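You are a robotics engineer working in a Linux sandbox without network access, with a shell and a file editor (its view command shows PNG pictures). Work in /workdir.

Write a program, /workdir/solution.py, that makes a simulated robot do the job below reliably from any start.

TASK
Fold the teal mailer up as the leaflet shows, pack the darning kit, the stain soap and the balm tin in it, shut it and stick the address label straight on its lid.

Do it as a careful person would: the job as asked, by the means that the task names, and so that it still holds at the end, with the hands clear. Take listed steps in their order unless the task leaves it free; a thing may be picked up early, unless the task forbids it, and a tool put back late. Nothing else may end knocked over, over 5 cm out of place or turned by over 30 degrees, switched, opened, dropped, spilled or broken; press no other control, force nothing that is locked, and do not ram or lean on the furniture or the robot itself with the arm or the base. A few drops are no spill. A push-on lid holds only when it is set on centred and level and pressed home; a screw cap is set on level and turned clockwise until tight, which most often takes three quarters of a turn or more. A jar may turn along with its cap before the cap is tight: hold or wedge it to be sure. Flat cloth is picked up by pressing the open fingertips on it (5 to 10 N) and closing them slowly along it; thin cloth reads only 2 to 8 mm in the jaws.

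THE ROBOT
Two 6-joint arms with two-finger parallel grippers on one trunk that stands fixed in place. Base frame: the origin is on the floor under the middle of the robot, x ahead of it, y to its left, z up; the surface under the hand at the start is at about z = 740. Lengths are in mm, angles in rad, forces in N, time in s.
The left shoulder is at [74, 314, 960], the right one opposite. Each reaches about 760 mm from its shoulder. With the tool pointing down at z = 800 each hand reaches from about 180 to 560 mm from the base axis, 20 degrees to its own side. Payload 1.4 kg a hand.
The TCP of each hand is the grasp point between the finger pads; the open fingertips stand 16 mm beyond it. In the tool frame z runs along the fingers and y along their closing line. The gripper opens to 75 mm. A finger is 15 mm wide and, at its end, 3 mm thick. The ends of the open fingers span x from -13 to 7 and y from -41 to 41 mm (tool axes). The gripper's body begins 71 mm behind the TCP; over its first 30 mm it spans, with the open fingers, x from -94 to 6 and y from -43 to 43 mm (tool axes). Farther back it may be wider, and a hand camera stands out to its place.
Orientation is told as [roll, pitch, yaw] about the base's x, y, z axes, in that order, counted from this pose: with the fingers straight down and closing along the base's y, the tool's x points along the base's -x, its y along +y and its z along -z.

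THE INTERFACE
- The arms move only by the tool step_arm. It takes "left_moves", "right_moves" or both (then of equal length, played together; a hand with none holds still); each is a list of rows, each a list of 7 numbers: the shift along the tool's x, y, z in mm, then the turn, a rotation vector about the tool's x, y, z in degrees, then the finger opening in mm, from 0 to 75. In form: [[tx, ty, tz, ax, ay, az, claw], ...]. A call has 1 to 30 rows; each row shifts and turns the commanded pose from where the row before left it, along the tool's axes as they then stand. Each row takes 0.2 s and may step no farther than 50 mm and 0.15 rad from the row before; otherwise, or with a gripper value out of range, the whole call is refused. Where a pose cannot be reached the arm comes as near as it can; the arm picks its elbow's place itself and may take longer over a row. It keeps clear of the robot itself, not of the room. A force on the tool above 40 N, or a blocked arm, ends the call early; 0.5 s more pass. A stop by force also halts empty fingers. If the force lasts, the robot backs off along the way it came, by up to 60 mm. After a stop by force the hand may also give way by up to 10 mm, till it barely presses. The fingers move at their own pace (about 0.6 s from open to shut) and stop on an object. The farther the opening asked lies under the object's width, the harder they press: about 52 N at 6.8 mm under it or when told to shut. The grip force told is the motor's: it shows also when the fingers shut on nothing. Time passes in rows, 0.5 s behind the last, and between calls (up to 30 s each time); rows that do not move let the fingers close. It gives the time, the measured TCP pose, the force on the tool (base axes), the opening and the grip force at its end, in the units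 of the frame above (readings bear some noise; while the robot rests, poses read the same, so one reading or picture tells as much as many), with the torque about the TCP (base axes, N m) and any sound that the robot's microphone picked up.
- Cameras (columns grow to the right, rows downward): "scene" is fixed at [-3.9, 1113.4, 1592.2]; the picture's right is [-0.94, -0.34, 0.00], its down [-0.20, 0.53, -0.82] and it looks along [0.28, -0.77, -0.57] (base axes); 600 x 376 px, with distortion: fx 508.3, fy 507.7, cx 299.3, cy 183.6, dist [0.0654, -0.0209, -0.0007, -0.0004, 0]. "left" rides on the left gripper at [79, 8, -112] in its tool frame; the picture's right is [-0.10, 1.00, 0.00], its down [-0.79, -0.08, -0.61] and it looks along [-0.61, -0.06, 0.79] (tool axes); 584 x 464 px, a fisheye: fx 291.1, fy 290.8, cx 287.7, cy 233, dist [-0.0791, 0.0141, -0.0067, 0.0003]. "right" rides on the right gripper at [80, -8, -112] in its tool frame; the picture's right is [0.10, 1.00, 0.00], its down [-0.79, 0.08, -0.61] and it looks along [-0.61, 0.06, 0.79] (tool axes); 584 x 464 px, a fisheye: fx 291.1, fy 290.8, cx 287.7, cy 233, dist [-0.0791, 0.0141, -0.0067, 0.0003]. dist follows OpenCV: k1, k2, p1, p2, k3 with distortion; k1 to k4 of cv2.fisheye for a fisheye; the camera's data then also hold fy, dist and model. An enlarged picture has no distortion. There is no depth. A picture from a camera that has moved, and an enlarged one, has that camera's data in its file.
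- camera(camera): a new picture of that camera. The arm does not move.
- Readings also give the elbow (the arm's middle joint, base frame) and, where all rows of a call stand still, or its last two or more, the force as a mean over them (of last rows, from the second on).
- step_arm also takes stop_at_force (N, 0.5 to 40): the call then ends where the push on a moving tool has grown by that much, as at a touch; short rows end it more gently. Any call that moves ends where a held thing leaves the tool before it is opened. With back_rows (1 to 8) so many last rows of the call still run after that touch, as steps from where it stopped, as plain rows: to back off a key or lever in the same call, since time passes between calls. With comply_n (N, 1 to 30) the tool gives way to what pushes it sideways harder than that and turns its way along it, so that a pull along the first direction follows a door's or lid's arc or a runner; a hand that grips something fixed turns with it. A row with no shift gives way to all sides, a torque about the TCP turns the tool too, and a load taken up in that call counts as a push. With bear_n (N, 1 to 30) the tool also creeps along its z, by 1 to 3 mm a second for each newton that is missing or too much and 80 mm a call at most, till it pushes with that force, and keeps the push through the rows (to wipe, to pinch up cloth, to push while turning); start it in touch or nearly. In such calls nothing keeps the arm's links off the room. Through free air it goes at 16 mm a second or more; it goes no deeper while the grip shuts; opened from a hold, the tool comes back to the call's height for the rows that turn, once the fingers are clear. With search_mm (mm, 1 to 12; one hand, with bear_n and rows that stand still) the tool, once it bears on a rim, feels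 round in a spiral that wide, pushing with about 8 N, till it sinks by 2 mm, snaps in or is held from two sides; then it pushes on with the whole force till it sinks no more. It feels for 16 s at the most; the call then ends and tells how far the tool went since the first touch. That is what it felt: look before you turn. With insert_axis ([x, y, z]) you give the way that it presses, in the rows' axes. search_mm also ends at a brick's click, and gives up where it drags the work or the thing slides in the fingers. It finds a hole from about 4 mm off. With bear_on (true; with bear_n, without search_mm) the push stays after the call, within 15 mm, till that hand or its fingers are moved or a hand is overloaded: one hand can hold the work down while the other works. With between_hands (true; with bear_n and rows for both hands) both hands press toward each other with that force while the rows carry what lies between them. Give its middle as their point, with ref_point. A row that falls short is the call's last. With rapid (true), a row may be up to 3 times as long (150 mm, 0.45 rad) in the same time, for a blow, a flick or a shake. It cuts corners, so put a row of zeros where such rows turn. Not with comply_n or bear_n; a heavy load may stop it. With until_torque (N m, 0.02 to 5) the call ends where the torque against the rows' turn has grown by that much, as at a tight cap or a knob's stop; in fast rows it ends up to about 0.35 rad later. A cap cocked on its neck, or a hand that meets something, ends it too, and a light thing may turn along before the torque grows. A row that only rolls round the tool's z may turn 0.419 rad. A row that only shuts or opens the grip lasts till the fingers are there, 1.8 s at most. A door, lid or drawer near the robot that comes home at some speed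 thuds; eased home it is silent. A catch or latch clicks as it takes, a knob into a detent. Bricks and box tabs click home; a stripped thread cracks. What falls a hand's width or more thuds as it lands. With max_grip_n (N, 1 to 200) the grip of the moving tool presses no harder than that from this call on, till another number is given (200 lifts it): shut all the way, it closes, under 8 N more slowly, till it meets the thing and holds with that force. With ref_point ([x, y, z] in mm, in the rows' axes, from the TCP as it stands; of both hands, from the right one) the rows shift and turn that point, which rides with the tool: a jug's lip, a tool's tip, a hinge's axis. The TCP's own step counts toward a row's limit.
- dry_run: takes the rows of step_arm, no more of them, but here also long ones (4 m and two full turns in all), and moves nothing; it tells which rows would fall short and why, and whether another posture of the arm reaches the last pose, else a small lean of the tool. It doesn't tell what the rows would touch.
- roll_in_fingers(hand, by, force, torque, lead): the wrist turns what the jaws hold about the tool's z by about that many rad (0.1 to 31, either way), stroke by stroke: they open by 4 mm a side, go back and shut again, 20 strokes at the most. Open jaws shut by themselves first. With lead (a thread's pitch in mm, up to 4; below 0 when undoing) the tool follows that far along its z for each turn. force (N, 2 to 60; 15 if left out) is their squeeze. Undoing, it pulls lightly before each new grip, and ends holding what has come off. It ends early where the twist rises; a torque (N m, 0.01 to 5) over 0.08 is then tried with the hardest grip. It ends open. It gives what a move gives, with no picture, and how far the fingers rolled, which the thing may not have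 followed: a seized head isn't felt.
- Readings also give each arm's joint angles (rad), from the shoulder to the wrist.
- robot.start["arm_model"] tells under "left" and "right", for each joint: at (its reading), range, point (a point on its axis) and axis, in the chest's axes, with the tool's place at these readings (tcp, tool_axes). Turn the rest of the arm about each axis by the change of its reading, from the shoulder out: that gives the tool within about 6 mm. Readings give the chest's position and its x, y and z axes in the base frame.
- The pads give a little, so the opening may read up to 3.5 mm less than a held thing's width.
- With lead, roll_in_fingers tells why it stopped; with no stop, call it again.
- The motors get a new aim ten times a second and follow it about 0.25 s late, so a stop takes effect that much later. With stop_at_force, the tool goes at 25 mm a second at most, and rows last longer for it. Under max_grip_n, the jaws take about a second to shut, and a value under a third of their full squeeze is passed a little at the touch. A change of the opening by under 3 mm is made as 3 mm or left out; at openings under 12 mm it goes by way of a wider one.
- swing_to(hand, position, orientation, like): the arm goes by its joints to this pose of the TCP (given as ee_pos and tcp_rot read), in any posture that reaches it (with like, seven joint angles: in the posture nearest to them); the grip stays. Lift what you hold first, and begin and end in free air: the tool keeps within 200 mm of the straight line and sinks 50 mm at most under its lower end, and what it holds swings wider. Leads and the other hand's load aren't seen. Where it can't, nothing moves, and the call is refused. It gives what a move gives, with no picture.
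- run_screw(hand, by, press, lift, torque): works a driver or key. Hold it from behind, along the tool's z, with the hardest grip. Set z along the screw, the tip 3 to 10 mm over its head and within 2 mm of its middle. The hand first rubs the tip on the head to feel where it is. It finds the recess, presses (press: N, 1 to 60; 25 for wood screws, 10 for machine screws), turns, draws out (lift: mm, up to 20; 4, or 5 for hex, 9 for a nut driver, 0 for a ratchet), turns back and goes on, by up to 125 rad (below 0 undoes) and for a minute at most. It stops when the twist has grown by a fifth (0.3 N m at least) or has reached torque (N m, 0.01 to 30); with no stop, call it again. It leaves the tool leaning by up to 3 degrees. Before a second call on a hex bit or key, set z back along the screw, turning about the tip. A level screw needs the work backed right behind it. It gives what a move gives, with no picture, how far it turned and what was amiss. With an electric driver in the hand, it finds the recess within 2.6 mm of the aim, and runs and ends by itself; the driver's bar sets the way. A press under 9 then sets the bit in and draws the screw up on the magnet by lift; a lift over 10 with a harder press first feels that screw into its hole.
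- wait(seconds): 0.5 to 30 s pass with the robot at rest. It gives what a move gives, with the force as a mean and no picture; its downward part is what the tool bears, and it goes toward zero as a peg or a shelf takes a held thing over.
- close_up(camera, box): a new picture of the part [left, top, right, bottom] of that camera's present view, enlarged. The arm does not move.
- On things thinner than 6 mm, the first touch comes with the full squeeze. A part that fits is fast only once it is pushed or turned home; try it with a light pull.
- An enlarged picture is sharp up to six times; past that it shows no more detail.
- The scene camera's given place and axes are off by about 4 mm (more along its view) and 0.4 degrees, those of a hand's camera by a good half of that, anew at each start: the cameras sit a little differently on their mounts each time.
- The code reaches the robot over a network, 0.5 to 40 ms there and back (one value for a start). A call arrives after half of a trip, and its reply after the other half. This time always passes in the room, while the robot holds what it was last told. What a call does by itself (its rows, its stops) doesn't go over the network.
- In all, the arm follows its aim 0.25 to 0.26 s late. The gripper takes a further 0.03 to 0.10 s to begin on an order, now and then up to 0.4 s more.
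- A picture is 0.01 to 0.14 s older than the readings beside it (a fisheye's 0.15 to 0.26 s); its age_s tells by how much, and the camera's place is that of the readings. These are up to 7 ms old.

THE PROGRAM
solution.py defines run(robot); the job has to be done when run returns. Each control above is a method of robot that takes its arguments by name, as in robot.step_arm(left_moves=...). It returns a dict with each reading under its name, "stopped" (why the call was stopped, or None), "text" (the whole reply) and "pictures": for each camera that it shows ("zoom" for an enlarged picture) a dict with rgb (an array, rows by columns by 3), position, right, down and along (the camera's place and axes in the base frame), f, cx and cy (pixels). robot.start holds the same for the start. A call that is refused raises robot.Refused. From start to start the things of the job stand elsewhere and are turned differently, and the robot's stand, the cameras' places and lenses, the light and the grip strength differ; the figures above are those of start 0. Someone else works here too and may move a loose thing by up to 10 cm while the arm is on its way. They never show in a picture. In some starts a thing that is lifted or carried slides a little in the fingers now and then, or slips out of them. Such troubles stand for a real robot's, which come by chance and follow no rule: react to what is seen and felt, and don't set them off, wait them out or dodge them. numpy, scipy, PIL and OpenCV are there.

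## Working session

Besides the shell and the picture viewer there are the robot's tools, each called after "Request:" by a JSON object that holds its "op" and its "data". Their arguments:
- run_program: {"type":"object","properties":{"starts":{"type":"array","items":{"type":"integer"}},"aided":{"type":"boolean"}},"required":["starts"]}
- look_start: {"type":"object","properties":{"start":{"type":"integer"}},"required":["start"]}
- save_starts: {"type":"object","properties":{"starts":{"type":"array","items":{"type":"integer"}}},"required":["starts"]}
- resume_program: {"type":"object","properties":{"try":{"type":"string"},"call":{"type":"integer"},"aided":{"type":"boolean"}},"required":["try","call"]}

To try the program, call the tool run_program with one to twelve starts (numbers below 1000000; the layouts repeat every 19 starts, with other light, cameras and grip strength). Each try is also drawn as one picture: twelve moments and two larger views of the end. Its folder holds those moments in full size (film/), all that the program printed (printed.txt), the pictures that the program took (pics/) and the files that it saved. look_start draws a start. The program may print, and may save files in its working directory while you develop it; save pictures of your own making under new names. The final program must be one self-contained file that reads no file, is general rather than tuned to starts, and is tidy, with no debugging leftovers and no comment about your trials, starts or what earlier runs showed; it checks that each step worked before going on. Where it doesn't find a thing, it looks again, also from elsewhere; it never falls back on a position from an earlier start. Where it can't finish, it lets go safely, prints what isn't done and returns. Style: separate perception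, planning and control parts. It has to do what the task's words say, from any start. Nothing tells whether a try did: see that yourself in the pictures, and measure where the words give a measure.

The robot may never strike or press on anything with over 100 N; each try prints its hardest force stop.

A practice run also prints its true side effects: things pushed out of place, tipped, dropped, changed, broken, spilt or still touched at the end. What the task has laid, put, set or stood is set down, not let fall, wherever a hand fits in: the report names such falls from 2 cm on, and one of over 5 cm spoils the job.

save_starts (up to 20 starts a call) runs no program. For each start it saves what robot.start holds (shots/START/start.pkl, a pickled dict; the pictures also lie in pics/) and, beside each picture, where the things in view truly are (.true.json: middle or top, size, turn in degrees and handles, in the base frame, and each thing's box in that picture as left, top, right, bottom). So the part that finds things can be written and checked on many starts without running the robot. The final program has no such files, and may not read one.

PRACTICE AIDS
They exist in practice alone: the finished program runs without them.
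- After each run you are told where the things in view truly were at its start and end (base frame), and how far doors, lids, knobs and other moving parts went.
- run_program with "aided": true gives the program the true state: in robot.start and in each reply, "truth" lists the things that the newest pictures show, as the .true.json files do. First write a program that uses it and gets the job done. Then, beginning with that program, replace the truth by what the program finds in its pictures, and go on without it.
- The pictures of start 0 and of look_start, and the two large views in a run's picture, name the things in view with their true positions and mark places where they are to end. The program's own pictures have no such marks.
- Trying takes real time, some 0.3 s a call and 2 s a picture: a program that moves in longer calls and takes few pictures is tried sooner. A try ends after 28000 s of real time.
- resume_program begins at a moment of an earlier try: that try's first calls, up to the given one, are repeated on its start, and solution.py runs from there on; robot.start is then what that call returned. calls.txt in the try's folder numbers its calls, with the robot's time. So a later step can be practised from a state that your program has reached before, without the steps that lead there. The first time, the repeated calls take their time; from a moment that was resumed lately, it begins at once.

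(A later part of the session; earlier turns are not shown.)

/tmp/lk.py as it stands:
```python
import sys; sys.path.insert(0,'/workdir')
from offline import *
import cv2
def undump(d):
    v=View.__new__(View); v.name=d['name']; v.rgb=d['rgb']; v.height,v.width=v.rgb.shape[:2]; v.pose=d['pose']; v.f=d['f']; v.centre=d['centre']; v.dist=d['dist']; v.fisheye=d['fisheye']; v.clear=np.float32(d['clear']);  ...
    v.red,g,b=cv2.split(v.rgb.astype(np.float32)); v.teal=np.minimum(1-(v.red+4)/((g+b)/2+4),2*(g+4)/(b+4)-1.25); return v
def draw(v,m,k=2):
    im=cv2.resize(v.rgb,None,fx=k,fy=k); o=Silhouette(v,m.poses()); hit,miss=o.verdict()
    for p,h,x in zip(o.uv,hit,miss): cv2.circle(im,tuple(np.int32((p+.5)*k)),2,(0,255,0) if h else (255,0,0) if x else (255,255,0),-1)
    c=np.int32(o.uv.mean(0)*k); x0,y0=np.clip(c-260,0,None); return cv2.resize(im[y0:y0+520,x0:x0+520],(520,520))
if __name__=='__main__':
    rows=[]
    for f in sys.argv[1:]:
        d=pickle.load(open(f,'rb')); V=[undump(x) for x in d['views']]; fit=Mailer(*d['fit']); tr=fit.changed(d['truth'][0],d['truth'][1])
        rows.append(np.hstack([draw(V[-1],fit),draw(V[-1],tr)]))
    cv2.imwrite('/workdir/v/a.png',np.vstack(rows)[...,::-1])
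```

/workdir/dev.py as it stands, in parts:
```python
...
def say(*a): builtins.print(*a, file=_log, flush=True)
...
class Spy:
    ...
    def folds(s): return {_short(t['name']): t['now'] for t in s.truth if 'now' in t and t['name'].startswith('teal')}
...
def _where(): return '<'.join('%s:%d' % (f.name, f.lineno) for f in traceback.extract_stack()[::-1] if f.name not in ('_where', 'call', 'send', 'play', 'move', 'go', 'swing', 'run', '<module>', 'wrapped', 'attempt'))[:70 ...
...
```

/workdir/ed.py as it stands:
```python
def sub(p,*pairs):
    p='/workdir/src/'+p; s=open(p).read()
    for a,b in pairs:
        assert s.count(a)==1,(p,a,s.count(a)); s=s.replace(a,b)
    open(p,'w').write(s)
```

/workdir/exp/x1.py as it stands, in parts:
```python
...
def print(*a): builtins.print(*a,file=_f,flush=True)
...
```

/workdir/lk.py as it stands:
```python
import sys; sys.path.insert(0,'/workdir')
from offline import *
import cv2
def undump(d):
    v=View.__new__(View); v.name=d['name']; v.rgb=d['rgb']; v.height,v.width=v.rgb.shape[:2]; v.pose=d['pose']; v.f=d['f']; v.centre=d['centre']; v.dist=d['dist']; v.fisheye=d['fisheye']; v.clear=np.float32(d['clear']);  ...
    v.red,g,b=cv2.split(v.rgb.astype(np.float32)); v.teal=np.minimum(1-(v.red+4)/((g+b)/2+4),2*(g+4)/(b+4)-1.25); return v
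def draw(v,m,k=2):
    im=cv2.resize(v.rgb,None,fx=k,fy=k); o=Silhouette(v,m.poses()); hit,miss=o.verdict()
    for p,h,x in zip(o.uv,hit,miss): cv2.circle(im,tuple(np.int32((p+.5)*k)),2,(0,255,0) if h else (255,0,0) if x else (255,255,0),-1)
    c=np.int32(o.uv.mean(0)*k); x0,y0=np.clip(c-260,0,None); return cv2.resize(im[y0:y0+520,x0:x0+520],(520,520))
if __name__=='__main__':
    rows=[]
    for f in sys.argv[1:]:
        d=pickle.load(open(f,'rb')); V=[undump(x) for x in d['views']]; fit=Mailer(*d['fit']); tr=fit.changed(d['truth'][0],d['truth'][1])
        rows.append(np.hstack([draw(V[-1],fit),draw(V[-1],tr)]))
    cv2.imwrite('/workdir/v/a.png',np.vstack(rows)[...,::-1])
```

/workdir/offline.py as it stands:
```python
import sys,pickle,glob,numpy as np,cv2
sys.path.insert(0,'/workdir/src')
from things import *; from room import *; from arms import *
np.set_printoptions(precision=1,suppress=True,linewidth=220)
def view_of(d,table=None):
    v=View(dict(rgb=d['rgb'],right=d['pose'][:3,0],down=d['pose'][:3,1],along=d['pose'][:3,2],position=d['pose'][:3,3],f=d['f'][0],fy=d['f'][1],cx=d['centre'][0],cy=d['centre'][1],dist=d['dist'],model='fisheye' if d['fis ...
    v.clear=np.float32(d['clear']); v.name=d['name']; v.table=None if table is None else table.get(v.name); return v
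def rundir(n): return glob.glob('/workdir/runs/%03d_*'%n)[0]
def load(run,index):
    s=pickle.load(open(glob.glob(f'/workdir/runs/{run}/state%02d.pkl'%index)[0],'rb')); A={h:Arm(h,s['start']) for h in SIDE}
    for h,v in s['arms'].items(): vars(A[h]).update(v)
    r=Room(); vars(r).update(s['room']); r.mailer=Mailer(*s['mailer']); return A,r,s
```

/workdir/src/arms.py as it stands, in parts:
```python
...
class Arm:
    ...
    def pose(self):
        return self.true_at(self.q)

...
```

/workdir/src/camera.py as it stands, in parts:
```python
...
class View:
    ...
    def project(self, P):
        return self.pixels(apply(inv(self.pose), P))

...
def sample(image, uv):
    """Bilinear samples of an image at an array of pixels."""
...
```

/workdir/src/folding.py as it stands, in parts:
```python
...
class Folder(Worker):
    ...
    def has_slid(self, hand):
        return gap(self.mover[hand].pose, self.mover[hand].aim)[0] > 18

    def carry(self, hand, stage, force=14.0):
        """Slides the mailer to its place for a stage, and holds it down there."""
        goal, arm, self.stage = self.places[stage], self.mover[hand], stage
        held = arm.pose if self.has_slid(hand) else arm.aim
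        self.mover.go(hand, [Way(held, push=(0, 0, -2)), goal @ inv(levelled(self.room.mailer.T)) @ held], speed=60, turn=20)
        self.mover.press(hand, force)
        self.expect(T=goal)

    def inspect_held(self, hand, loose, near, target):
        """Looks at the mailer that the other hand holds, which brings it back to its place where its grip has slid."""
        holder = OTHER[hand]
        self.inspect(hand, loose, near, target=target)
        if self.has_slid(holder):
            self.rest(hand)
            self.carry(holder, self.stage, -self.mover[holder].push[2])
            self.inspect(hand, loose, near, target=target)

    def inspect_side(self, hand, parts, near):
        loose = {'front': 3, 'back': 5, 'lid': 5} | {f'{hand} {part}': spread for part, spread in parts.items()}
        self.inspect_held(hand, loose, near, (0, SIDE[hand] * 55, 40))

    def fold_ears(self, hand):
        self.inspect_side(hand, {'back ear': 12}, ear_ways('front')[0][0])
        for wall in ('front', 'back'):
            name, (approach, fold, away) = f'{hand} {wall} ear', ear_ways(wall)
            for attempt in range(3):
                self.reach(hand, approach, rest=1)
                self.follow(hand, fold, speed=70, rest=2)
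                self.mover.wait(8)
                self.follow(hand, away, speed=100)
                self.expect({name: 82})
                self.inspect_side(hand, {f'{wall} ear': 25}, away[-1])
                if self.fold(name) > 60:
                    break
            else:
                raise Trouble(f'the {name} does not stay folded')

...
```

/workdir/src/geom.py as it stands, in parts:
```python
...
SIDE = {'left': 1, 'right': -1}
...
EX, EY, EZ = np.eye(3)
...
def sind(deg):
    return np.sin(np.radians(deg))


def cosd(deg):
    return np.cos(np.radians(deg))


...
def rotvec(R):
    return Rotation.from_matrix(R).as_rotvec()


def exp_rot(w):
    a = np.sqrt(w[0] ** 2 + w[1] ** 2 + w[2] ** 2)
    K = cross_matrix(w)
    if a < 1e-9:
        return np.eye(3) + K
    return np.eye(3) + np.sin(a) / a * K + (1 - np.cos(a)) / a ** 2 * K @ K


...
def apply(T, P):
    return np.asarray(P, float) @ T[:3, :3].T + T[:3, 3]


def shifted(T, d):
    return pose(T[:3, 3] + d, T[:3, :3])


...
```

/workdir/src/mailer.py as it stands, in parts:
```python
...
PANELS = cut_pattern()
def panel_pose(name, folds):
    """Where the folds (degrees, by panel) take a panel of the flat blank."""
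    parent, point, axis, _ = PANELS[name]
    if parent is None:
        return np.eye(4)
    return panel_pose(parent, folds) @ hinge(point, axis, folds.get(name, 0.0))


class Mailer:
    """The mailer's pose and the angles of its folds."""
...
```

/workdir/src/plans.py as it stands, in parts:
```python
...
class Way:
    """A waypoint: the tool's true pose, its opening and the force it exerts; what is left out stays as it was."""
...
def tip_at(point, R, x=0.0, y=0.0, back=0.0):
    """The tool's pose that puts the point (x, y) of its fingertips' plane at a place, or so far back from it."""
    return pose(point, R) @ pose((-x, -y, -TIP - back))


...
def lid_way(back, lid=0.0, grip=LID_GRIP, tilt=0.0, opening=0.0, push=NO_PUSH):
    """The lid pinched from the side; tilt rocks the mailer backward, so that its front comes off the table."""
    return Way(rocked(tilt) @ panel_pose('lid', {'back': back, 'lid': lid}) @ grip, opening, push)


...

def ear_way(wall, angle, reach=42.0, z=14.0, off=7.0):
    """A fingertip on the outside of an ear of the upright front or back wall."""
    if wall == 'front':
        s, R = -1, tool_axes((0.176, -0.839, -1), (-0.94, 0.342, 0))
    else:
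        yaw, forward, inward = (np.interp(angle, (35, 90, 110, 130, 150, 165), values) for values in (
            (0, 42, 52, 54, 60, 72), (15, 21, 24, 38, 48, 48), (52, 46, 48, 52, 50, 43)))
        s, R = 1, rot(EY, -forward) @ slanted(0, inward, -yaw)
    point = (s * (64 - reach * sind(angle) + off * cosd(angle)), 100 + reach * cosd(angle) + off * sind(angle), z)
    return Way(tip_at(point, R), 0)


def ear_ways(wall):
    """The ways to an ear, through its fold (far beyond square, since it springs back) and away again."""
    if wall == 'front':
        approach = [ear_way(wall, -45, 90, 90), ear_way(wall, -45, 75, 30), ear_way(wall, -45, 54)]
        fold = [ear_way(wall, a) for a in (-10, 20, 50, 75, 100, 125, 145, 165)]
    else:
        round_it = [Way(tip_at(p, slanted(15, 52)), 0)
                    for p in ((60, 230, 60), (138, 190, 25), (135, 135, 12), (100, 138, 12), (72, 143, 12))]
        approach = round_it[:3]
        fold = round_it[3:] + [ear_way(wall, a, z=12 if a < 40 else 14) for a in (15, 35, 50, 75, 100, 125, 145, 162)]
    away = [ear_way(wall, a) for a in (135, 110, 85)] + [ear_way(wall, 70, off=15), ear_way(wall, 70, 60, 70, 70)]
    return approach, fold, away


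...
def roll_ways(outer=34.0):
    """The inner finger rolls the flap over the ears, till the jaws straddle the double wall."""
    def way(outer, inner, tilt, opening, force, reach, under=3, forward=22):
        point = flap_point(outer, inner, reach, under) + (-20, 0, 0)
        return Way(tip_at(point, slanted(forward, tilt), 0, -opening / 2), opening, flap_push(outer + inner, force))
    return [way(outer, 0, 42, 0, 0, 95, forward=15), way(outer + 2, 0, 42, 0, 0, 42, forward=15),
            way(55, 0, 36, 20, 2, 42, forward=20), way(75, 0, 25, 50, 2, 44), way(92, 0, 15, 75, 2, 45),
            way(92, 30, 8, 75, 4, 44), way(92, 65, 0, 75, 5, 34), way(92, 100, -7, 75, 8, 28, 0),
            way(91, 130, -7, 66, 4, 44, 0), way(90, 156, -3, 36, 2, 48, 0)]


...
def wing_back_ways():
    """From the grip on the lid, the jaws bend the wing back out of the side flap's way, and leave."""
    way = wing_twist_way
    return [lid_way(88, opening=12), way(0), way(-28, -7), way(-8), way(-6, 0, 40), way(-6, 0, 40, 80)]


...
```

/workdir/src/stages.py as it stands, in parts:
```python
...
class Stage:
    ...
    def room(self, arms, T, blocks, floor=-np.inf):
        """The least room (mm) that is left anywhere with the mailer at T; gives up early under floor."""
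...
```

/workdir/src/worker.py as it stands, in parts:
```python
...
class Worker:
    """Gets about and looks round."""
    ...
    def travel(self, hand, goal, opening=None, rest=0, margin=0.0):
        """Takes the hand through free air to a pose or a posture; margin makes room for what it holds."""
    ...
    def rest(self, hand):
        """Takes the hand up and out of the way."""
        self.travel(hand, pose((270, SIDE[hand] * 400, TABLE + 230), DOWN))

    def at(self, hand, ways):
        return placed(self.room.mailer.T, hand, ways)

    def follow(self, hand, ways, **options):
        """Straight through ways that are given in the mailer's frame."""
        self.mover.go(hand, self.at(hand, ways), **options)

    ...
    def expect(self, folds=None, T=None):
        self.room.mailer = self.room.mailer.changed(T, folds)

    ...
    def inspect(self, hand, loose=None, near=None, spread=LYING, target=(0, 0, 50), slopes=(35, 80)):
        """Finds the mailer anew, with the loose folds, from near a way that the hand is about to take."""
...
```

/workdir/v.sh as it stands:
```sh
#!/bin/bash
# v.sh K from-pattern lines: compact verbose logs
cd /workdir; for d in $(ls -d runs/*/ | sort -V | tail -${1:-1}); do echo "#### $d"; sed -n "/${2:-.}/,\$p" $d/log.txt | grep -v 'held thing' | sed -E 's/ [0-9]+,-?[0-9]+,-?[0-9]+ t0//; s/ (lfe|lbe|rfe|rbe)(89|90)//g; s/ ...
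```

```bash
cd /workdir && cat > /tmp/t.py <<'EOF'
import sys; sys.path.insert(0,'/workdir')
from lk import *
def ear_angle(view, mailer, name):
    outline=PANELS[name][3]
    edge=np.vstack([np.linspace(a,b,14) for a,b in zip(outline[2:5],outline[3:6])])[4:-4]
    angles=np.arange(-45,116,2.0); out=[]
    for a in angles:
        T=mailer.T@panel_pose(name,mailer.folds|{name:a})
        r=np.array([sample(view.red/(view.rgb[...,1]+12.0),view.project(apply(T,edge+(0,0,d)))) for d in (-6,0,6)])
        out.append(np.clip(r[1]-np.maximum(r[0],r[2]),-.1,.25).mean())
    return angles,np.array(out)
ims=[]
for f in sorted(glob.glob('runs/120_start11/look*.pkl')+glob.glob('runs/115_start1[234]/look*.pkl')+glob.glob('runs/111_start[35]/look*.pkl')):
    d=pickle.load(open(f,'rb')); ears=[k for k,v in d['loose'].items() if v==25 and 'ear' in k]
    if not ears: continue
    V=[undump(x) for x in d['views']]; m=Mailer(*d['fit']); n=ears[0]
    a,s=ear_angle(V[-1],m,n); i=s.argmax(); far=np.abs(a-a[i])>14
    print(f[5:],n,d['truth'][1].get(n),'best',a[i],round(s[i],3),'next',a[far][s[far].argmax()],round(s[far].max(),3))
    if '120' in f or 'start12' in f: ims.append(cv2.resize(V[-1].rgb[60:400,100:480],None,fx=1.3,fy=1.3))
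cv2.imwrite('v/a.png',np.hstack(ims[:4])[...,::-1])
EOF
python3 /tmp/t.py
```

```text
111_start3/look232.pkl left front ear 91.0 best 93.0 0.154 next 11.0 -0.002
111_start3/look239.pkl left back ear 88.7 best 91.0 0.248 next -41.0 -0.001
111_start3/look283.pkl right front ear None best 97.0 0.116 next 13.0 -0.002
111_start3/look290.pkl right back ear None best 89.0 0.206 next 13.0 -0.002
111_start5/look168.pkl left front ear 95.7 best 101.0 0.159 next 57.0 0.005
111_start5/look175.pkl left back ear 90.8 best 93.0 0.249 next -43.0 -0.002
111_start5/look232.pkl right front ear None best 99.0 0.139 next 61.0 -0.006
111_start5/look239.pkl right back ear None best 93.0 0.141 next 13.0 -0.001
115_start12/look146.pkl left front ear 68.1 best 71.0 0.152 next 7.0 -0.008
115_start12/look153.pkl left back ear 90.8 best 91.0 0.227 next 11.0 -0.001
115_start13/look155.pkl left front ear 86.0 best 87.0 0.138 next 13.0 -0.008
115_start13/look162.pkl left back ear 87.4 best 89.0 0.246 next -1.0 -0.004
115_start14/look179.pkl left front ear 86.9 best 89.0 0.146 next 43.0 -0.007
115_start14/look186.pkl left back ear 85.2 best 87.0 0.238 next 7.0 -0.002
115_start14/look229.pkl right front ear None best 93.0 0.117 next 9.0 -0.008
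115_start14/look236.pkl right back ear None best 89.0 0.242 next 23.0 0.001
120_start11/look149.pkl left front ear 92.1 best 95.0 0.156 next 59.0 0.003
120_start11/look170.pkl left back ear 9.6 best 9.0 0.069 next -39.0 -0.001
120_start11/look175.pkl left back ear 9.5 best 7.0 0.028 next 69.0 0.003
```

View /workdir/v/a.png

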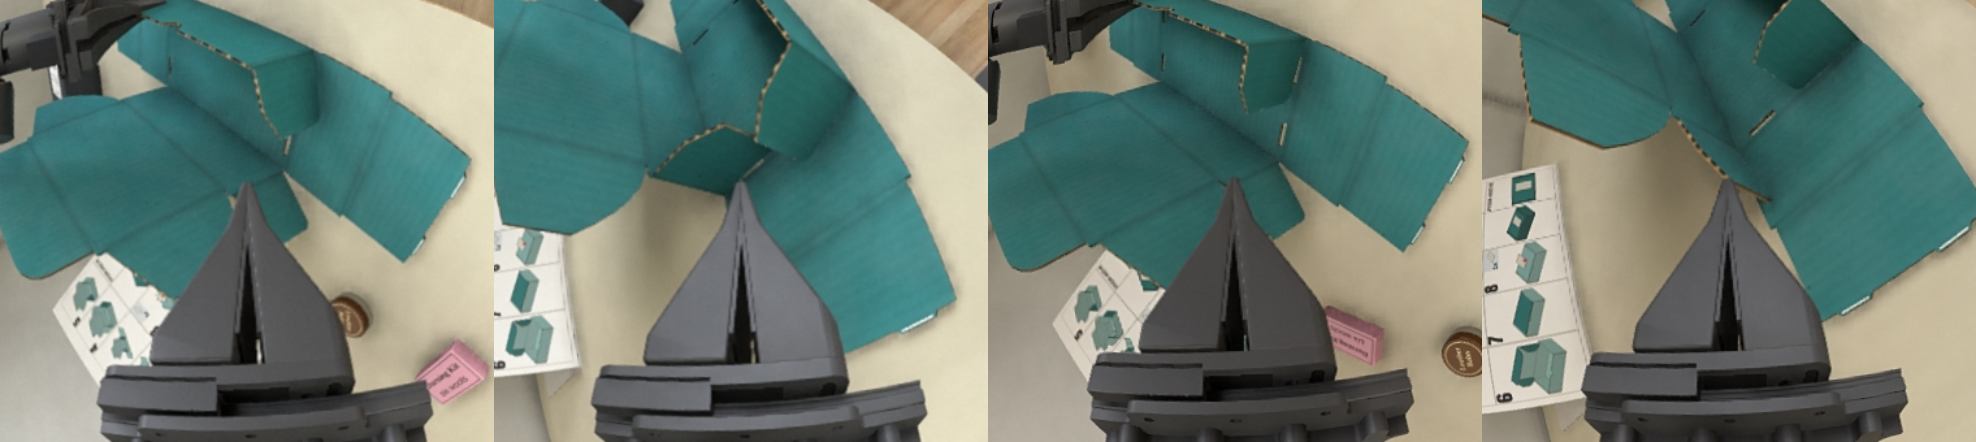

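```bash
cd /workdir && cat >> src/outline.py <<'EOF'


def fold_by_edge(view, mailer, name, angles, corners=slice(2, 6)):
    """A fold's angle, from where the panel's brown cut edge stands out against the teal; None where it does not."""
    outline = PANELS[name][3][corners]
    edge = np.vstack([np.linspace(a, b, 14) for a, b in zip(outline, outline[1:])])[4:-4]
    redness = view.red / (view.rgb[..., 1] + 12.0)

    def contrast(angle):
        T = mailer.T @ panel_pose(name, mailer.folds | {name: angle})
        before, on, behind = (sample(redness, view.project(apply(T, edge + d * EZ))) for d in (-6, 0, 6))
        return np.clip(on - np.maximum(before, behind), -0.1, 0.25).mean()

    best = max(angles, key=contrast)
    return best if contrast(best) > 0.02 else None
EOF
cat > /tmp/e.py <<'EOF'
from ed import sub
sub('folding.py',
 ('''        self.inspect(hand, loose, near, target=target)
        if self.has_slid(holder):
            self.rest(hand)
            self.carry(holder, self.stage, -self.mover[holder].push[2])
            self.inspect(hand, loose, near, target=target)
''','''        fit = self.inspect(hand, loose, near, target=target)
        if not self.has_slid(holder):
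            return fit
        self.rest(hand)
        self.carry(holder, self.stage, -self.mover[holder].push[2])
        return self.inspect(hand, loose, near, target=target)
'''),
 ("        self.inspect_held(hand, loose, near, (0, SIDE[hand] * 55, 40))", "        return self.inspect_held(hand, loose, near, (0, SIDE[hand] * 55, 40))"),
 ('''                self.inspect_side(hand, {f'{wall} ear': 25}, away[-1])
                if self.fold(name) > 60:
                    break
''','''                view = self.inspect_side(hand, {f'{wall} ear': 25}, away[-1]).views[-1]
                self.expect({name: fold_by_edge(view, self.room.mailer, name, range(-45, 116, 2)) or 60})
                if self.fold(name) > 78 - 10 * attempt:
                    break
'''))
sub('plans.py',
 ('''        fold = round_it[3:] + [ear_way(wall, a, z=12 if a < 40 else 14) for a in (15, 35, 50, 75, 100, 125, 145, 162)]
''','''        lifting = (15, 12), (35, 16), (50, 19), (75, 21), (100, 20), (125, 17), (145, 14), (162, 14)
        fold = round_it[3:] + [ear_way(wall, a, z=z) for a, z in lifting]
'''),
 ('''    """The ways to an ear, through its fold (far beyond square, since it springs back) and away again."""''',
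  '''    """The ways to an ear, through its fold and away again; the finger lifts the back ear, lest it drag on the base."""'''),
 ('''    """From the grip on the lid, the jaws bend the wing back out of the side flap's way, and leave."""
    way = wing_twist_way
    return [lid_way(88, opening=12), way(0), way(-28, -7), way(-8), way(-6, 0, 40), way(-6, 0, 40, 80)]''',
  '''    """From the grip on the lid, the jaws bend the wing back out of the side flap's way, lean the lid back and leave."""
    way = wing_twist_way
    return [lid_way(88, opening=12), way(0), way(-28, -7), Way(shifted(way(-8).T, (12, 0, 0))),
            Way(shifted(way(-6).T, (5, 0, 0)), 45), Way(shifted(way(-6, back=80).T, (5, 0, 0)), 45)]'''))
EOF
PYTHONPATH=/workdir python3 /tmp/e.py; cat >> hooks.py <<'EOF'
_fbe = fold_by_edge
def fold_by_edge(view, mailer, name, *a, **k):
    r = _fbe(view, mailer, name, *a, **k); say('  edge', name, r, SPY.folds().get(name)); return r
EOF
cat > /tmp/x.py <<'EOF'
_reach = Worker.reach
def reach(s, hand, ways, **o):
    if 'roll_wall' not in _where(): return _reach(s, hand, ways, **o)
    s.travel(hand, s.at(hand, ways[0]).T, ways[0].opening)
    s.follow(hand, ways[1:5], speed=70)
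    for w in ways[5:]: s.follow(hand, w, speed=o.get('speed', 70))
Worker.reach = reach
EOF
echo roll_wall lock_wall > verbose.txt; sed -i 's/^LAST = .*/LAST = 9/' hooks.py; python3 build.py dev
```

```text
2760 lines
```

Request:
{"op": "resume_program", "data": {"try": "119_start11", "call": 128, "aided": true}}

```text
start 11: the program ran to its end; ended at 377 s after 48 calls; force stops 0; side effects: care parcel front is still touched; care parcel left inner is still touched; picture: runs/121_start11/film.png
truly, at the start (base frame, mm): teal mailer middle [428.0, -69.0, 741.0], turned -76.0 degrees; darning kit middle [644.0, 237.0, 748.0], turned -69.0 degrees; teal mailer inside top [432.0, -68.0, 743.0], turned -76.0 degrees; stain soap middle [404.0, 330.0, 748.0], turned 71.0 degrees; balm tin middle [552.0, 347.0, 748.0], turned -132.0 degrees; address label middle [348.0, -375.0, 815.0], turned -108.0 degrees; teal mailer left inner wall middle [376.0, 137.0, 741.0], turned to 0.0 degrees (shut 90.0, open 0.0); teal mailer front wall middle [333.0, -93.0, 741.0], turned to 0.0 degrees (shut 90.0, open 0.0); teal mailer left wall top middle [385.0, 101.0, 741.0], turned to 0.0 degrees (shut 90.0, open 0.0); teal mailer right front ear middle [366.0, -217.0, 741.0], turned to -0.0 degrees (shut 90.0, open 0.0); teal mailer left outer wall middle [394.0, 65.0, 741.0], turned to 0.0 degrees (shut 90.0, open 0.0); teal mailer left front ear middle [303.0, 32.0, 741.0], turned to -0.0 degrees (shut 90.0, open 0.0); teal mailer right outer wall middle [462.0, -202.0, 741.0], turned to 0.0 degrees (shut 90.0, open 0.0); teal mailer left back ear middle [490.0, 80.0, 741.0], turned to 0.0 degrees (shut 90.0, open 0.0); teal mailer right wall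 top middle [471.0, -238.0, 741.0], turned to 0.0 degrees (shut 90.0, open 0.0); teal mailer right inner wall middle [480.0, -274.0, 741.0], turned to 0.0 degrees (shut 90.0, open 0.0)
truly, at the end (base frame, mm): teal mailer middle [412.0, 0.0, 741.0], turned -99.0 degrees; darning kit middle [644.0, 237.0, 748.0], turned -69.0 degrees; teal mailer inside top [416.0, -1.0, 743.0], turned -99.0 degrees; stain soap middle [475.0, 433.0, 748.0], turned 18.0 degrees; balm tin middle [552.0, 347.0, 748.0], turned -132.0 degrees; address label middle [348.0, -375.0, 815.0], turned -108.0 degrees; teal mailer left inner wall middle [422.0, 67.0, 811.0], turned to 12.4 degrees (shut 90.0, open 0.0); teal mailer left wall top middle [428.0, 104.0, 810.0], turned to 82.1 degrees (shut 90.0, open 0.0); teal mailer right front ear middle [330.0, -117.0, 774.0], turned to 1.0 degrees (shut 90.0, open 0.0); teal mailer left front ear middle [394.0, 103.0, 773.0], turned to 91.8 degrees (shut 90.0, open 0.0); teal mailer left outer wall middle [428.0, 105.0, 776.0], turned to 85.6 degrees (shut 90.0, open 0.0); teal mailer front wall middle [350.0, 10.0, 775.0], turned to 92.1 degrees (shut 90.0, open 0.0); teal mailer left back ear middle [465.0, 93.0, 776.0], turned to 89.0 degrees (shut 90.0, open 0.0); teal mailer right outer wall middle [390.0, -136.0, 742.0], turned to 0.3 degrees (shut 90.0, open 0.0); teal mailer left lid wing middle [507.0, 104.0, 872.0], turned to -8.4 degrees (shut 90.0, open 0.0); teal mailer right wall top middle [385.0, -173.0, 742.0], turned to 0.6 degrees (shut 90.0, open 0.0)
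truly, parts that move: teal mailer left inner wall turns from 90 (shut) to 0 (open) degrees: 0 at the start, 0 to 13.8 on the way, 12.4 at the end; teal mailer front wall turns from 90 (shut) to 0 (open) degrees: 0 at the start, 0 to 92.1 on the way, 92.1 at the end; teal mailer left wall top turns from 90 (shut) to 0 (open) degrees: 0 at the start, 0 to 82.1 on the way, 82.1 at the end; teal mailer right front ear turns from 90 (shut) to 0 (open) degrees: -0 at the start, -0 to 1 on the way, 1 at the end; teal mailer left outer wall turns from 90 (shut) to 0 (open) degrees: 0 at the start, 0 to 90.4 on the way, 85.6 at the end; teal mailer left front ear turns from 90 (shut) to 0 (open) degrees: -0 at the start, -0 to 154.8 on the way, 91.8 at the end; teal mailer right outer wall turns from 90 (shut) to 0 (open) degrees: 0 at the start, 0 to 0.3 on the way, 0.3 at the end; teal mailer left back ear turns from 90 (shut) to 0 (open) degrees: 0 at the start, -35.1 to 138 on the way, 89 at the end
```

```bash
cd /workdir && ./v.sh 1 '== 6' 40
```

```text
#### runs/121_start11/
== 6 fold_ears('left',) call 128 t=264 TRUE F87 B94 rbe-33
 fit1 c130 v1 sup 0.97 n300 err [-0.1 -2.6 0.7] -1 F88~3/87 B95~1/94 L-2~1/? lbe-35~2/?
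 fit2 c137 v1 sup 0.97 n292 err [0.5 0.6 0.9] 0 F88~3/86 B94~1/94 L-1~1/? lfe82~25/92
 edge left front ear 97 92.0
 fit3 c144 v1 sup 0.83 n204 err [1.9 1.2 0.9] 0 F94~1/92 B96~1/? L-0~1/? lbe82~25/9
 fit4 c149 v1 sup 0.87 n209 err [ 0.6 -0.3 0.5] -1 F94~3/91 B96~1/? L-1~1/? lbe82~25/9
 edge left back ear 7 9.1
 fit5 c156 v1 sup 0.95 n253 err [1.6 1.4 0.3] 0 F94~3/91 B91~1/? L-2~1/? lbe82~25/82
 edge left back ear 83 81.6
== 7 raise_flap('left',) call 155 t=344 TRUE F91 lfe92 lbe82
 fit6 c165 v1 sup 0.96 n234 err [ 0.5 -0.1 0.6] 0 F94~3/92 B87~1/87 L-1~1/? lo42~1/? lt1~3/1 li1~3/1
== 8 roll_wall('left',) call 164 t=364 TRUE F92 B87 rbe-33
 @2254 c167 l tip[-20. 133. 111.] lag[-0. -7. -2.] a2 w74.5 F92 lfe92 lo90 lt5 li4
 @2254 c168 l tip[-21. 112. 109.] lag[-1. -4. -2.] a1 w74.5 F92 lfe92 lo90 lt20 li13
 @2254 c169 l tip[-22. 95. 91.] lag[ -2. -10. -2.] a2 w74.8 F92 lfe92 lo90 lt53 li14
 @2254 c170 l tip[-25. 104. 76.] lag[-5. -1. 1.] a2 w74.8 F92 lfe92 lo86 lt81 li13
 @2254 c171 l tip[-24. 100. 75.] lag[-4. 6. 26.] a0 w65.6 F92 lfe92 lo86 lt81 li13
 @2254 c172 l tip[-22. 87. 71.] lag[-3. -6. 41.] a2 w36.0 F92 lfe92 lo86 lt81 li13
 @2255 c173 l tip[-16. 84. 71.] lag[ 4. -12. 38.] a3 w0.0 F92 lfe92 lo86 lt82 li12
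FAIL Trouble('the left wall does not close') [('roll_wall', 2262)] call 173 TRUE F92 lfe92 lo86 lt82 li12
```

```bash
cd /workdir && cat > /tmp/e.py <<'EOF'
from ed import sub
sub('folding.py',
 ('''        held = arm.pose if self.has_slid(hand) else arm.aim
''','''        held = arm.aim
        if self.has_slid(hand):
            held = pose(arm.pose[:3, 3], exp_rot(rotvec(arm.pose[:3, :3] @ held[:3, :3].T) * EZ) @ held[:3, :3])
'''))
sub('plans.py',
 ("def ear_way(wall, angle, reach=42.0, z=14.0, off=7.0):", "def ear_way(wall, angle, reach=42.0, z=14.0, off=7.0, force=0.0):"),
 ('''    return Way(tip_at(point, R), 0)


def ear_ways''','''    return Way(tip_at(point, R), 0, (-s * force * cosd(angle), -force * sind(angle), 0))


def ear_ways'''),
 ('''        lifting = (15, 12), (35, 16), (50, 19), (75, 21), (100, 20), (125, 17), (145, 14), (162, 14)
        fold = round_it[3:] + [ear_way(wall, a, z=z) for a, z in lifting]
''','''        fold = round_it[3:] + [ear_way(wall, a, reach, z, force=force) for a, reach, z, force in (
            (15, 45, 12, 4), (35, 46, 15, 7), (50, 46, 18, 7), (75, 45, 19, 6), (100, 43, 18, 4), (125, 42, 16, 2),
            (145, 42, 14, 0), (162, 42, 14, 0))]
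'''))
EOF
PYTHONPATH=/workdir python3 /tmp/e.py; python3 build.py dev; cat >> /tmp/x.py <<'EOF'
_follow = Worker.follow
def follow(s, hand, ways, **o):
    if not isinstance(ways, list) or len(ways) != 10 or 'fold_ears' not in _where(): return _follow(s, hand, ways, **o)
    VERBOSE.append('fold_ears')
    for i in (0, 4, 6): _follow(s, hand, ways[i:{0: 4, 4: 6, 6: 10}[i]], **{k: v for k, v in o.items() if k != 'rest' or i == 6})
    VERBOSE.pop()
Worker.follow = follow
EOF
```

```text
2763 lines
```

Request:
{"op": "resume_program", "data": {"try": "119_start11", "call": 128, "aided": true}}

```text
start 11: the program ran to its end; ended at 370 s after 48 calls; force stops 0; side effects: care parcel front is still touched; picture: runs/122_start11/film.png
truly, at the start (base frame, mm): teal mailer middle [428.0, -69.0, 741.0], turned -76.0 degrees; darning kit middle [644.0, 237.0, 748.0], turned -69.0 degrees; teal mailer inside top [432.0, -68.0, 743.0], turned -76.0 degrees; stain soap middle [404.0, 330.0, 748.0], turned 71.0 degrees; balm tin middle [552.0, 347.0, 748.0], turned -132.0 degrees; address label middle [348.0, -375.0, 815.0], turned -108.0 degrees; teal mailer left inner wall middle [376.0, 137.0, 741.0], turned to 0.0 degrees (shut 90.0, open 0.0); teal mailer front wall middle [333.0, -93.0, 741.0], turned to 0.0 degrees (shut 90.0, open 0.0); teal mailer left wall top middle [385.0, 101.0, 741.0], turned to 0.0 degrees (shut 90.0, open 0.0); teal mailer right front ear middle [366.0, -217.0, 741.0], turned to -0.0 degrees (shut 90.0, open 0.0); teal mailer left outer wall middle [394.0, 65.0, 741.0], turned to 0.0 degrees (shut 90.0, open 0.0); teal mailer left front ear middle [303.0, 32.0, 741.0], turned to -0.0 degrees (shut 90.0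, open 0.0); teal mailer right outer wall middle [462.0, -202.0, 741.0], turned to 0.0 degrees (shut 90.0, open 0.0); teal mailer left back ear middle [490.0, 80.0, 741.0], turned to 0.0 degrees (shut 90.0, open 0.0); teal mailer right wall top middle [471.0, -238.0, 741.0], turned to 0.0 degrees (shut 90.0, open 0.0); teal mailer right inner wall middle [480.0, -274.0, 741.0], turned to 0.0 degrees (shut 90.0, open 0.0)
truly, at the end (base frame, mm): teal mailer middle [412.0, 4.0, 741.0], turned -97.0 degrees; darning kit middle [644.0, 237.0, 748.0], turned -69.0 degrees; teal mailer inside top [416.0, 4.0, 743.0], turned -97.0 degrees; stain soap middle [475.0, 433.0, 748.0], turned 18.0 degrees; balm tin middle [552.0, 347.0, 748.0], turned -132.0 degrees; address label middle [348.0, -375.0, 815.0], turned -108.0 degrees; teal mailer left wall top middle [424.0, 104.0, 809.0], turned to 91.6 degrees (shut 90.0, open 0.0); teal mailer right front ear middle [335.0, -116.0, 774.0], turned to 1.0 degrees (shut 90.0, open 0.0); teal mailer left inner wall middle [424.0, 100.0, 776.0], turned to 87.8 degrees (shut 90.0, open 0.0); teal mailer front wall middle [349.0, 12.0, 775.0], turned to 90.5 degrees (shut 90.0, open 0.0); teal mailer left outer wall middle [424.0, 107.0, 776.0], turned to 89.6 degrees (shut 90.0, open 0.0); teal mailer left front ear middle [389.0, 108.0, 774.0], turned to 89.6 degrees (shut 90.0, open 0.0); teal mailer left lid wing middle [498.0, 112.0, 873.0], turned to -8.4 degrees (shut 90.0, open 0.0); teal mailer left back ear middle [460.0, 100.0, 775.0], turned to 89.6 degrees (shut 90.0, open 0.0); teal mailer right outer wall middle [397.0, -132.0, 742.0], turned to 0.1 degrees (shut 90.0, open 0.0); teal mailer right wall top middle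 [392.0, -169.0, 742.0], turned to 0.6 degrees (shut 90.0, open 0.0)
truly, parts that move: teal mailer left inner wall turns from 90 (shut) to 0 (open) degrees: 0 at the start, 0 to 111.1 on the way, 87.8 at the end; teal mailer front wall turns from 90 (shut) to 0 (open) degrees: 0 at the start, 0 to 90.6 on the way, 90.5 at the end; teal mailer left wall top turns from 90 (shut) to 0 (open) degrees: 0 at the start, 0 to 97 on the way, 91.6 at the end; teal mailer right front ear turns from 90 (shut) to 0 (open) degrees: -0 at the start, -0 to 1 on the way, 1 at the end; teal mailer left outer wall turns from 90 (shut) to 0 (open) degrees: 0 at the start, 0 to 90.4 on the way, 89.6 at the end; teal mailer left front ear turns from 90 (shut) to 0 (open) degrees: -0 at the start, -0 to 154.8 on the way, 89.6 at the end; teal mailer right outer wall turns from 90 (shut) to 0 (open) degrees: 0 at the start, 0 to 0.1 on the way, 0.1 at the end; teal mailer left back ear turns from 90 (shut) to 0 (open) degrees: 0 at the start, -35.1 to 135.4 on the way, 89.6 at the end
```

```bash
cd /workdir && ./v.sh 1 'edge left front' 40
```

```text
#### runs/122_start11/
 edge left front ear 95 92.0
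 @2224 c140 l tip[ 38. 125. 12.] lag[-31. -12. -3.] a8 w0.0 F90 lfe92 lbe49
 @2224 c141 l tip[ 24. 104. 23.] lag[-17. -17. 4.] a5 w0.0 F89 lfe92 lbe84
 @2224 c142 l tip[49. 78. 12.] lag[-3. 3. -3.] a1 w0.0 F88 B87 lfe92 lbe135
 fit3 c146 v1 sup 0.95 n280 err [2.4 0.3 0.5] -0 F84~1/88 B88~1/? L-2~1/? lbe82~25/80
 edge left back ear 81 80.0
== 7 raise_flap('left',) call 145 t=312 TRUE F88 lfe92 lbe80
 fit4 c155 v1 sup 0.96 n284 err [ 0. -2.8 0.8] -0 F83~3/91 B86~1/85 L-1~1/? lo43~1/? lt2~3/1 li1~3/1
== 8 roll_wall('left',) call 154 t=330 TRUE F91 B85 rbe-33
 @2257 c157 l tip[-20. 130. 112.] lag[-0. -7. 0.] a1 w74.5 F91 lfe92 lo90 lt6 li5
 @2257 c158 l tip[-21. 109. 111.] lag[-1. -4. -0.] a1 w74.5 F91 lfe92 lo90 lt22 li14
 @2257 c159 l tip[-22. 91. 94.] lag[ -2. -11. 0.] a2 w74.8 F91 lfe92 lo90 lt52 li14
 @2257 c160 l tip[-27. 102. 68.] lag[-7. -0. -6.] a2 w74.8 F91 lfe92 lo85 lt84 li23
 @2257 c161 l tip[-26. 102. 47.] lag[-6. 11. -2.] a2 w66.0 F91 lo89 lt95 li44
 @2257 c162 l tip[-20. 90. 34.] lag[ 0. -1. 4.] a1 w36.0 F90 B86 lo89 lt97 li52
 @2258 c163 l tip[-20. 97. 34.] lag[-0. 2. 2.] a1 w8.5 F91 lo90 lt69 li111
== 9 lock_wall('left',) call 163 t=346 TRUE F91 lo90 lt69 li111
 @2276 c165 l tip[-19. 94. 34.] lag[ 0. -3. 3.] a0 w18.4 F91 lo89 lt70 li97
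 @2277 c166 l tip[-19. 96. 33.] lag[ 0. -1. 3.] a0 w11.6 F90 lo90 lt69 li107
 @2278 c167 l tip[-34. 98. 3.] lag[-14. 2. -16.] a3 w9.2 F91 B86 lo90 lt73 li107
 @2276 c168 l tip[-20. 95. 27.] lag[ 0. -2. -4.] a0 w20.1 F91 B86 lo90 lt74 li105
 @2277 c169 l tip[-20. 97. 27.] lag[-1. 1. -4.] a1 w8.8 F91 B86 lo90 lt76 li105
 @2278 c170 l tip[-23. 97. 24.] lag[-3. 1. 5.] a1 w8.8 F90 B86 lo90 lt76 li104
 @2279 c171 l tip[-23. 97. 24.] lag[0. 0. 0.] a0 w29.9 F91 B86 lo90 lt76 li103
 @2280 c172 l tip[-3. 92. 83.] lag[ 1. -0. 3.] a0 w0.0 F90 lo90 lt76 li103
 heard: click, click
 @2282 c173 l tip[-10. 94. 71.] lag[-6. 1. 0.] a1 w0.0 F90 lo90 lt81 li99
 @2282 c174 l tip[-11. 95. 69.] lag[-7. 2. -1.] a1 w0.0 F90 lo90 lt81 li99
 @2282 c175 l tip[-14. 95. 65.] lag[-11. 2. -5.] a2 w0.0 F90 lo90 lt93 li88
 @2283 c176 l tip[-2. 92. 95.] lag[ 1. -1. -5.] a1 w0.0 F90 lo90 lt92 li88
== END call 176 t=370 cpu 2 TRUE F90 lo90 lt92 li88
```

```bash
cd /workdir && cat > /tmp/e.py <<'EOF'
from ed import sub
sub('plans.py',
 ('''(15, 45, 12, 4), (35, 46, 15, 7), (50, 46, 18, 7), (75, 45, 19, 6), (100, 43, 18, 4), (125, 42, 16, 2),
            (145, 42, 14, 0), (162, 42, 14, 0))]''','''(15, 44, 12, 3), (35, 44, 15, 5), (50, 44, 17, 5), (75, 43, 18, 5), (100, 42, 17, 4), (125, 42, 15, 3),
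            (145, 42, 14, 2), (162, 42, 14, 2))]'''),
 ('''way(75, 0, 25, 50, 2, 44), way(92, 0, 15, 75, 2, 45),
            way(92, 30, 8, 75, 4, 44), way(92, 65, 0, 75, 5, 34), way(92, 100, -7, 75, 8, 28, 0),
            way(91, 130, -7, 66, 4, 44, 0), way(90, 156, -3, 36, 2, 48, 0)]''',
  '''way(75, 0, 25, 50, 2, 38), way(92, 0, 15, 75, 2, 32),
            way(92, 30, 8, 75, 4, 31), way(92, 65, 0, 75, 6, 33), way(92, 100, -7, 75, 6, 37, 1),
            way(91, 130, -7, 66, 4, 46, 0), way(90, 156, -3, 36, 2, 48, 0)]'''))
EOF
PYTHONPATH=/workdir python3 /tmp/e.py; python3 build.py dev
```

```text
2763 lines
```

Request:
{"op": "resume_program", "data": {"try": "119_start11", "call": 128, "aided": true}}

```text
start 11: the program ran to its end; ended at 393 s after 58 calls; force stops 0; side effects: care parcel front is still touched; picture: runs/123_start11/film.png
truly, at the start (base frame, mm): teal mailer middle [428.0, -69.0, 741.0], turned -76.0 degrees; darning kit middle [644.0, 237.0, 748.0], turned -69.0 degrees; teal mailer inside top [432.0, -68.0, 743.0], turned -76.0 degrees; stain soap middle [404.0, 330.0, 748.0], turned 71.0 degrees; balm tin middle [552.0, 347.0, 748.0], turned -132.0 degrees; address label middle [348.0, -375.0, 815.0], turned -108.0 degrees; teal mailer left inner wall middle [376.0, 137.0, 741.0], turned to 0.0 degrees (shut 90.0, open 0.0); teal mailer front wall middle [333.0, -93.0, 741.0], turned to 0.0 degrees (shut 90.0, open 0.0); teal mailer left wall top middle [385.0, 101.0, 741.0], turned to 0.0 degrees (shut 90.0, open 0.0); teal mailer right front ear middle [366.0, -217.0, 741.0], turned to -0.0 degrees (shut 90.0, open 0.0); teal mailer left outer wall middle [394.0, 65.0, 741.0], turned to 0.0 degrees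 (shut 90.0, open 0.0); teal mailer left front ear middle [303.0, 32.0, 741.0], turned to -0.0 degrees (shut 90.0, open 0.0); teal mailer right outer wall middle [462.0, -202.0, 741.0], turned to 0.0 degrees (shut 90.0, open 0.0); teal mailer left back ear middle [490.0, 80.0, 741.0], turned to 0.0 degrees (shut 90.0, open 0.0); teal mailer right wall top middle [471.0, -238.0, 741.0], turned to 0.0 degrees (shut 90.0, open 0.0); teal mailer right inner wall middle [480.0, -274.0, 741.0], turned to 0.0 degrees (shut 90.0, open 0.0)
truly, at the end (base frame, mm): teal mailer middle [412.0, 4.0, 742.0], turned -97.0 degrees; darning kit middle [644.0, 237.0, 748.0], turned -69.0 degrees; teal mailer inside top [416.0, 4.0, 743.0], turned -97.0 degrees; stain soap middle [475.0, 433.0, 748.0], turned 18.0 degrees; balm tin middle [552.0, 347.0, 748.0], turned -132.0 degrees; address label middle [348.0, -375.0, 815.0], turned -108.0 degrees; teal mailer left wall top middle [423.0, 104.0, 809.0], turned to 92.1 degrees (shut 90.0, open 0.0); teal mailer right front ear middle [334.0, -116.0, 774.0], turned to 1.0 degrees (shut 90.0, open 0.0); teal mailer left inner wall middle [423.0, 100.0, 776.0], turned to 87.3 degrees (shut 90.0, open 0.0); teal mailer left outer wall middle [424.0, 107.0, 776.0], turned to 89.6 degrees (shut 90.0, open 0.0); teal mailer front wall middle [349.0, 12.0, 775.0], turned to 90.6 degrees (shut 90.0, open 0.0); teal mailer left front ear middle [389.0, 108.0, 774.0], turned to 89.6 degrees (shut 90.0, open 0.0); teal mailer left back ear middle [459.0, 100.0, 775.0], turned to 89.6 degrees (shut 90.0, open 0.0); teal mailer left lid wing middle [497.0, 113.0, 873.0], turned to -8.4 degrees (shut 90.0, open 0.0); teal mailer right outer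 wall middle [396.0, -132.0, 742.0], turned to 0.3 degrees (shut 90.0, open 0.0); teal mailer right wall top middle [392.0, -169.0, 742.0], turned to 0.6 degrees (shut 90.0, open 0.0)
truly, parts that move: teal mailer left inner wall turns from 90 (shut) to 0 (open) degrees: 0 at the start, 0 to 111.7 on the way, 87.3 at the end; teal mailer front wall turns from 90 (shut) to 0 (open) degrees: 0 at the start, 0 to 90.7 on the way, 90.6 at the end; teal mailer left wall top turns from 90 (shut) to 0 (open) degrees: 0 at the start, 0 to 97.6 on the way, 92.1 at the end; teal mailer right front ear turns from 90 (shut) to 0 (open) degrees: -0 at the start, -0 to 1 on the way, 1 at the end; teal mailer left outer wall turns from 90 (shut) to 0 (open) degrees: 0 at the start, 0 to 90.4 on the way, 89.6 at the end; teal mailer left front ear turns from 90 (shut) to 0 (open) degrees: -0 at the start, -0 to 154.6 on the way, 89.6 at the end; teal mailer right outer wall turns from 90 (shut) to 0 (open) degrees: 0 at the start, 0 to 0.3 on the way, 0.3 at the end; teal mailer left back ear turns from 90 (shut) to 0 (open) degrees: 0 at the start, -35.1 to 136.4 on the way, 89.6 at the end
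```

```bash
cd /workdir && ./v.sh 1 'edge left front' 40
```

```text
#### runs/123_start11/
 edge left front ear 95 91.8
 @2224 c140 l tip[ 39. 130. 12.] lag[-21. -9. -3.] a6 w0.0 F89 lfe92 lbe45
 @2224 c141 l tip[ 23. 107. 21.] lag[-14. -13. 2.] a4 w0.0 F88 lfe92 lbe81
 @2224 c142 l tip[51. 81. 17.] lag[5. 5. 2.] a1 w0.0 F88 B81 lfe92 lbe136
 fit3 c146 v1 sup 0.95 n276 err [2.3 1.6 0.4] -0 F87~3/88 B82~1/? L-2~1/? lbe82~25/81
 edge left back ear 81 80.6
== 7 raise_flap('left',) call 145 t=312 TRUE F88 lfe92 lbe81
 fit4 c155 v1 sup 0.96 n287 err [-0.1 -2.9 0.5] -0 F87~3/91 B86~1/86 L-1~1/? lo42~1/? lt2~3/1 li2~3/1
== 8 roll_wall('left',) call 154 t=330 TRUE F91 B86 rbe-33
 @2257 c157 l tip[-19. 130. 101.] lag[ 0. -7. 1.] a2 w74.5 F91 lfe92 lo90 lt7 li6
 @2257 c158 l tip[-21. 118. 101.] lag[-1. -2. 1.] a1 w74.5 F91 lfe92 lo90 lt20 li13
 @2257 c159 l tip[-23. 100. 89.] lag[-3. -3. -4.] a1 w74.5 F91 lfe92 lo90 lt55 li13
 @2257 c160 l tip[-23. 97. 68.] lag[-3. 4. -6.] a1 w74.8 F91 lfe92 lo90 lt91 li13
 @2257 c161 l tip[-21. 100. 51.] lag[-2. 11. 3.] a2 w66.0 F91 lfe92 lo89 lt96 li38
 @2257 c162 l tip[-18. 90. 34.] lag[ 2. -1. 4.] a1 w35.7 F91 B86 lfe91 lo89 lt98 li52
 @2258 c163 l tip[-18. 97. 35.] lag[2. 2. 2.] a1 w8.5 F91 lo90 lt68 li112
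== 9 lock_wall('left',) call 163 t=345 TRUE F91 lo90 lt68 li112
 @2276 c165 l tip[-18. 94. 34.] lag[ 2. -2. 3.] a1 w19.7 F91 B86 lo89 lt70 li96
 @2277 c166 l tip[-18. 95. 34.] lag[ 2. -2. 3.] a1 w13.9 F91 lo90 lt73 li100
 @2278 c167 l tip[-32. 98. 4.] lag[-13. 2. -14.] a3 w9.2 F91 B86 lo90 lt70 li110
 @2276 c168 l tip[-19. 94. 26.] lag[-0. -2. -4.] a0 w20.1 F91 B86 lo90 lt69 li110
 @2277 c169 l tip[-20. 96. 26.] lag[-1. 1. -3.] a1 w8.8 F91 B86 lo90 lt69 li111
 @2278 c170 l tip[-22. 96. 23.] lag[-3. 0. 5.] a1 w8.8 F91 B86 lo90 lt70 li110
 @2279 c171 l tip[-22. 97. 22.] lag[-0. 1. -1.] a0 w29.9 F91 B86 lo90 lt70 li108
 @2280 c172 l tip[-3. 91. 84.] lag[ 1. -1. 4.] a1 w0.0 F91 lo90 lt70 li108
 @2282 c173 l tip[-9. 93. 72.] lag[-5. 2. 2.] a1 w0.0 F91 lo90 lt70 li108
 @2282 c174 l tip[-10. 94. 70.] lag[-6. 2. -0.] a1 w0.0 F91 lo90 lt70 li107
 @2282 c175 l tip[-15. 94. 67.] lag[-11. 3. -4.] a2 w0.0 F91 lo90 lt70 li107
 @2283 c176 l tip[-4. 91. 94.] lag[-0. -1. -7.] a1 w0.0 F91 lo90 lt70 li108
 @2286 c177 l tip[-18. 95. 33.] lag[ 1. -0. 2.] a1 w36.0 F91 lo90 lt70 li108
 @2276 c178 l tip[-18. 94. 32.] lag[ 1. -1. 1.] a0 w20.1 F91 lo90 lt70 li108
 @2277 c179 l tip[-18. 97. 31.] lag[1. 0. 1.] a1 w8.8 F91 lo90 lt69 li111
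 heard: click, click
 @2278 c180 l tip[-21. 97. 20.] lag[-2. 1. 1.] a0 w9.5 F91 B88 lo90 lt80 li100
 @2279 c181 l tip[-20. 97. 21.] lag[ 1. -0. 1.] a0 w30.6 F91 B88 lo90 lt80 li99
 @2280 c182 l tip[-2. 91. 82.] lag[ 2. -1. 3.] a1 w0.0 F91 lo90 lt80 li99
 @2282 c183 l tip[-9. 93. 71.] lag[-5. 0. 0.] a1 w0.0 F91 lo90 lt80 li99
 @2282 c184 l tip[-10. 94. 69.] lag[-6. 2. -1.] a1 w0.0 F91 lo90 lt80 li99
 @2282 c185 l tip[-13. 94. 66.] lag[-9. 1. -5.] a2 w0.0 F91 lo90 lt93 li87
 @2283 c186 l tip[-8. 92. 92.] lag[-4. -1. -7.] a1 w0.0 F91 lo90 lt92 li87
```

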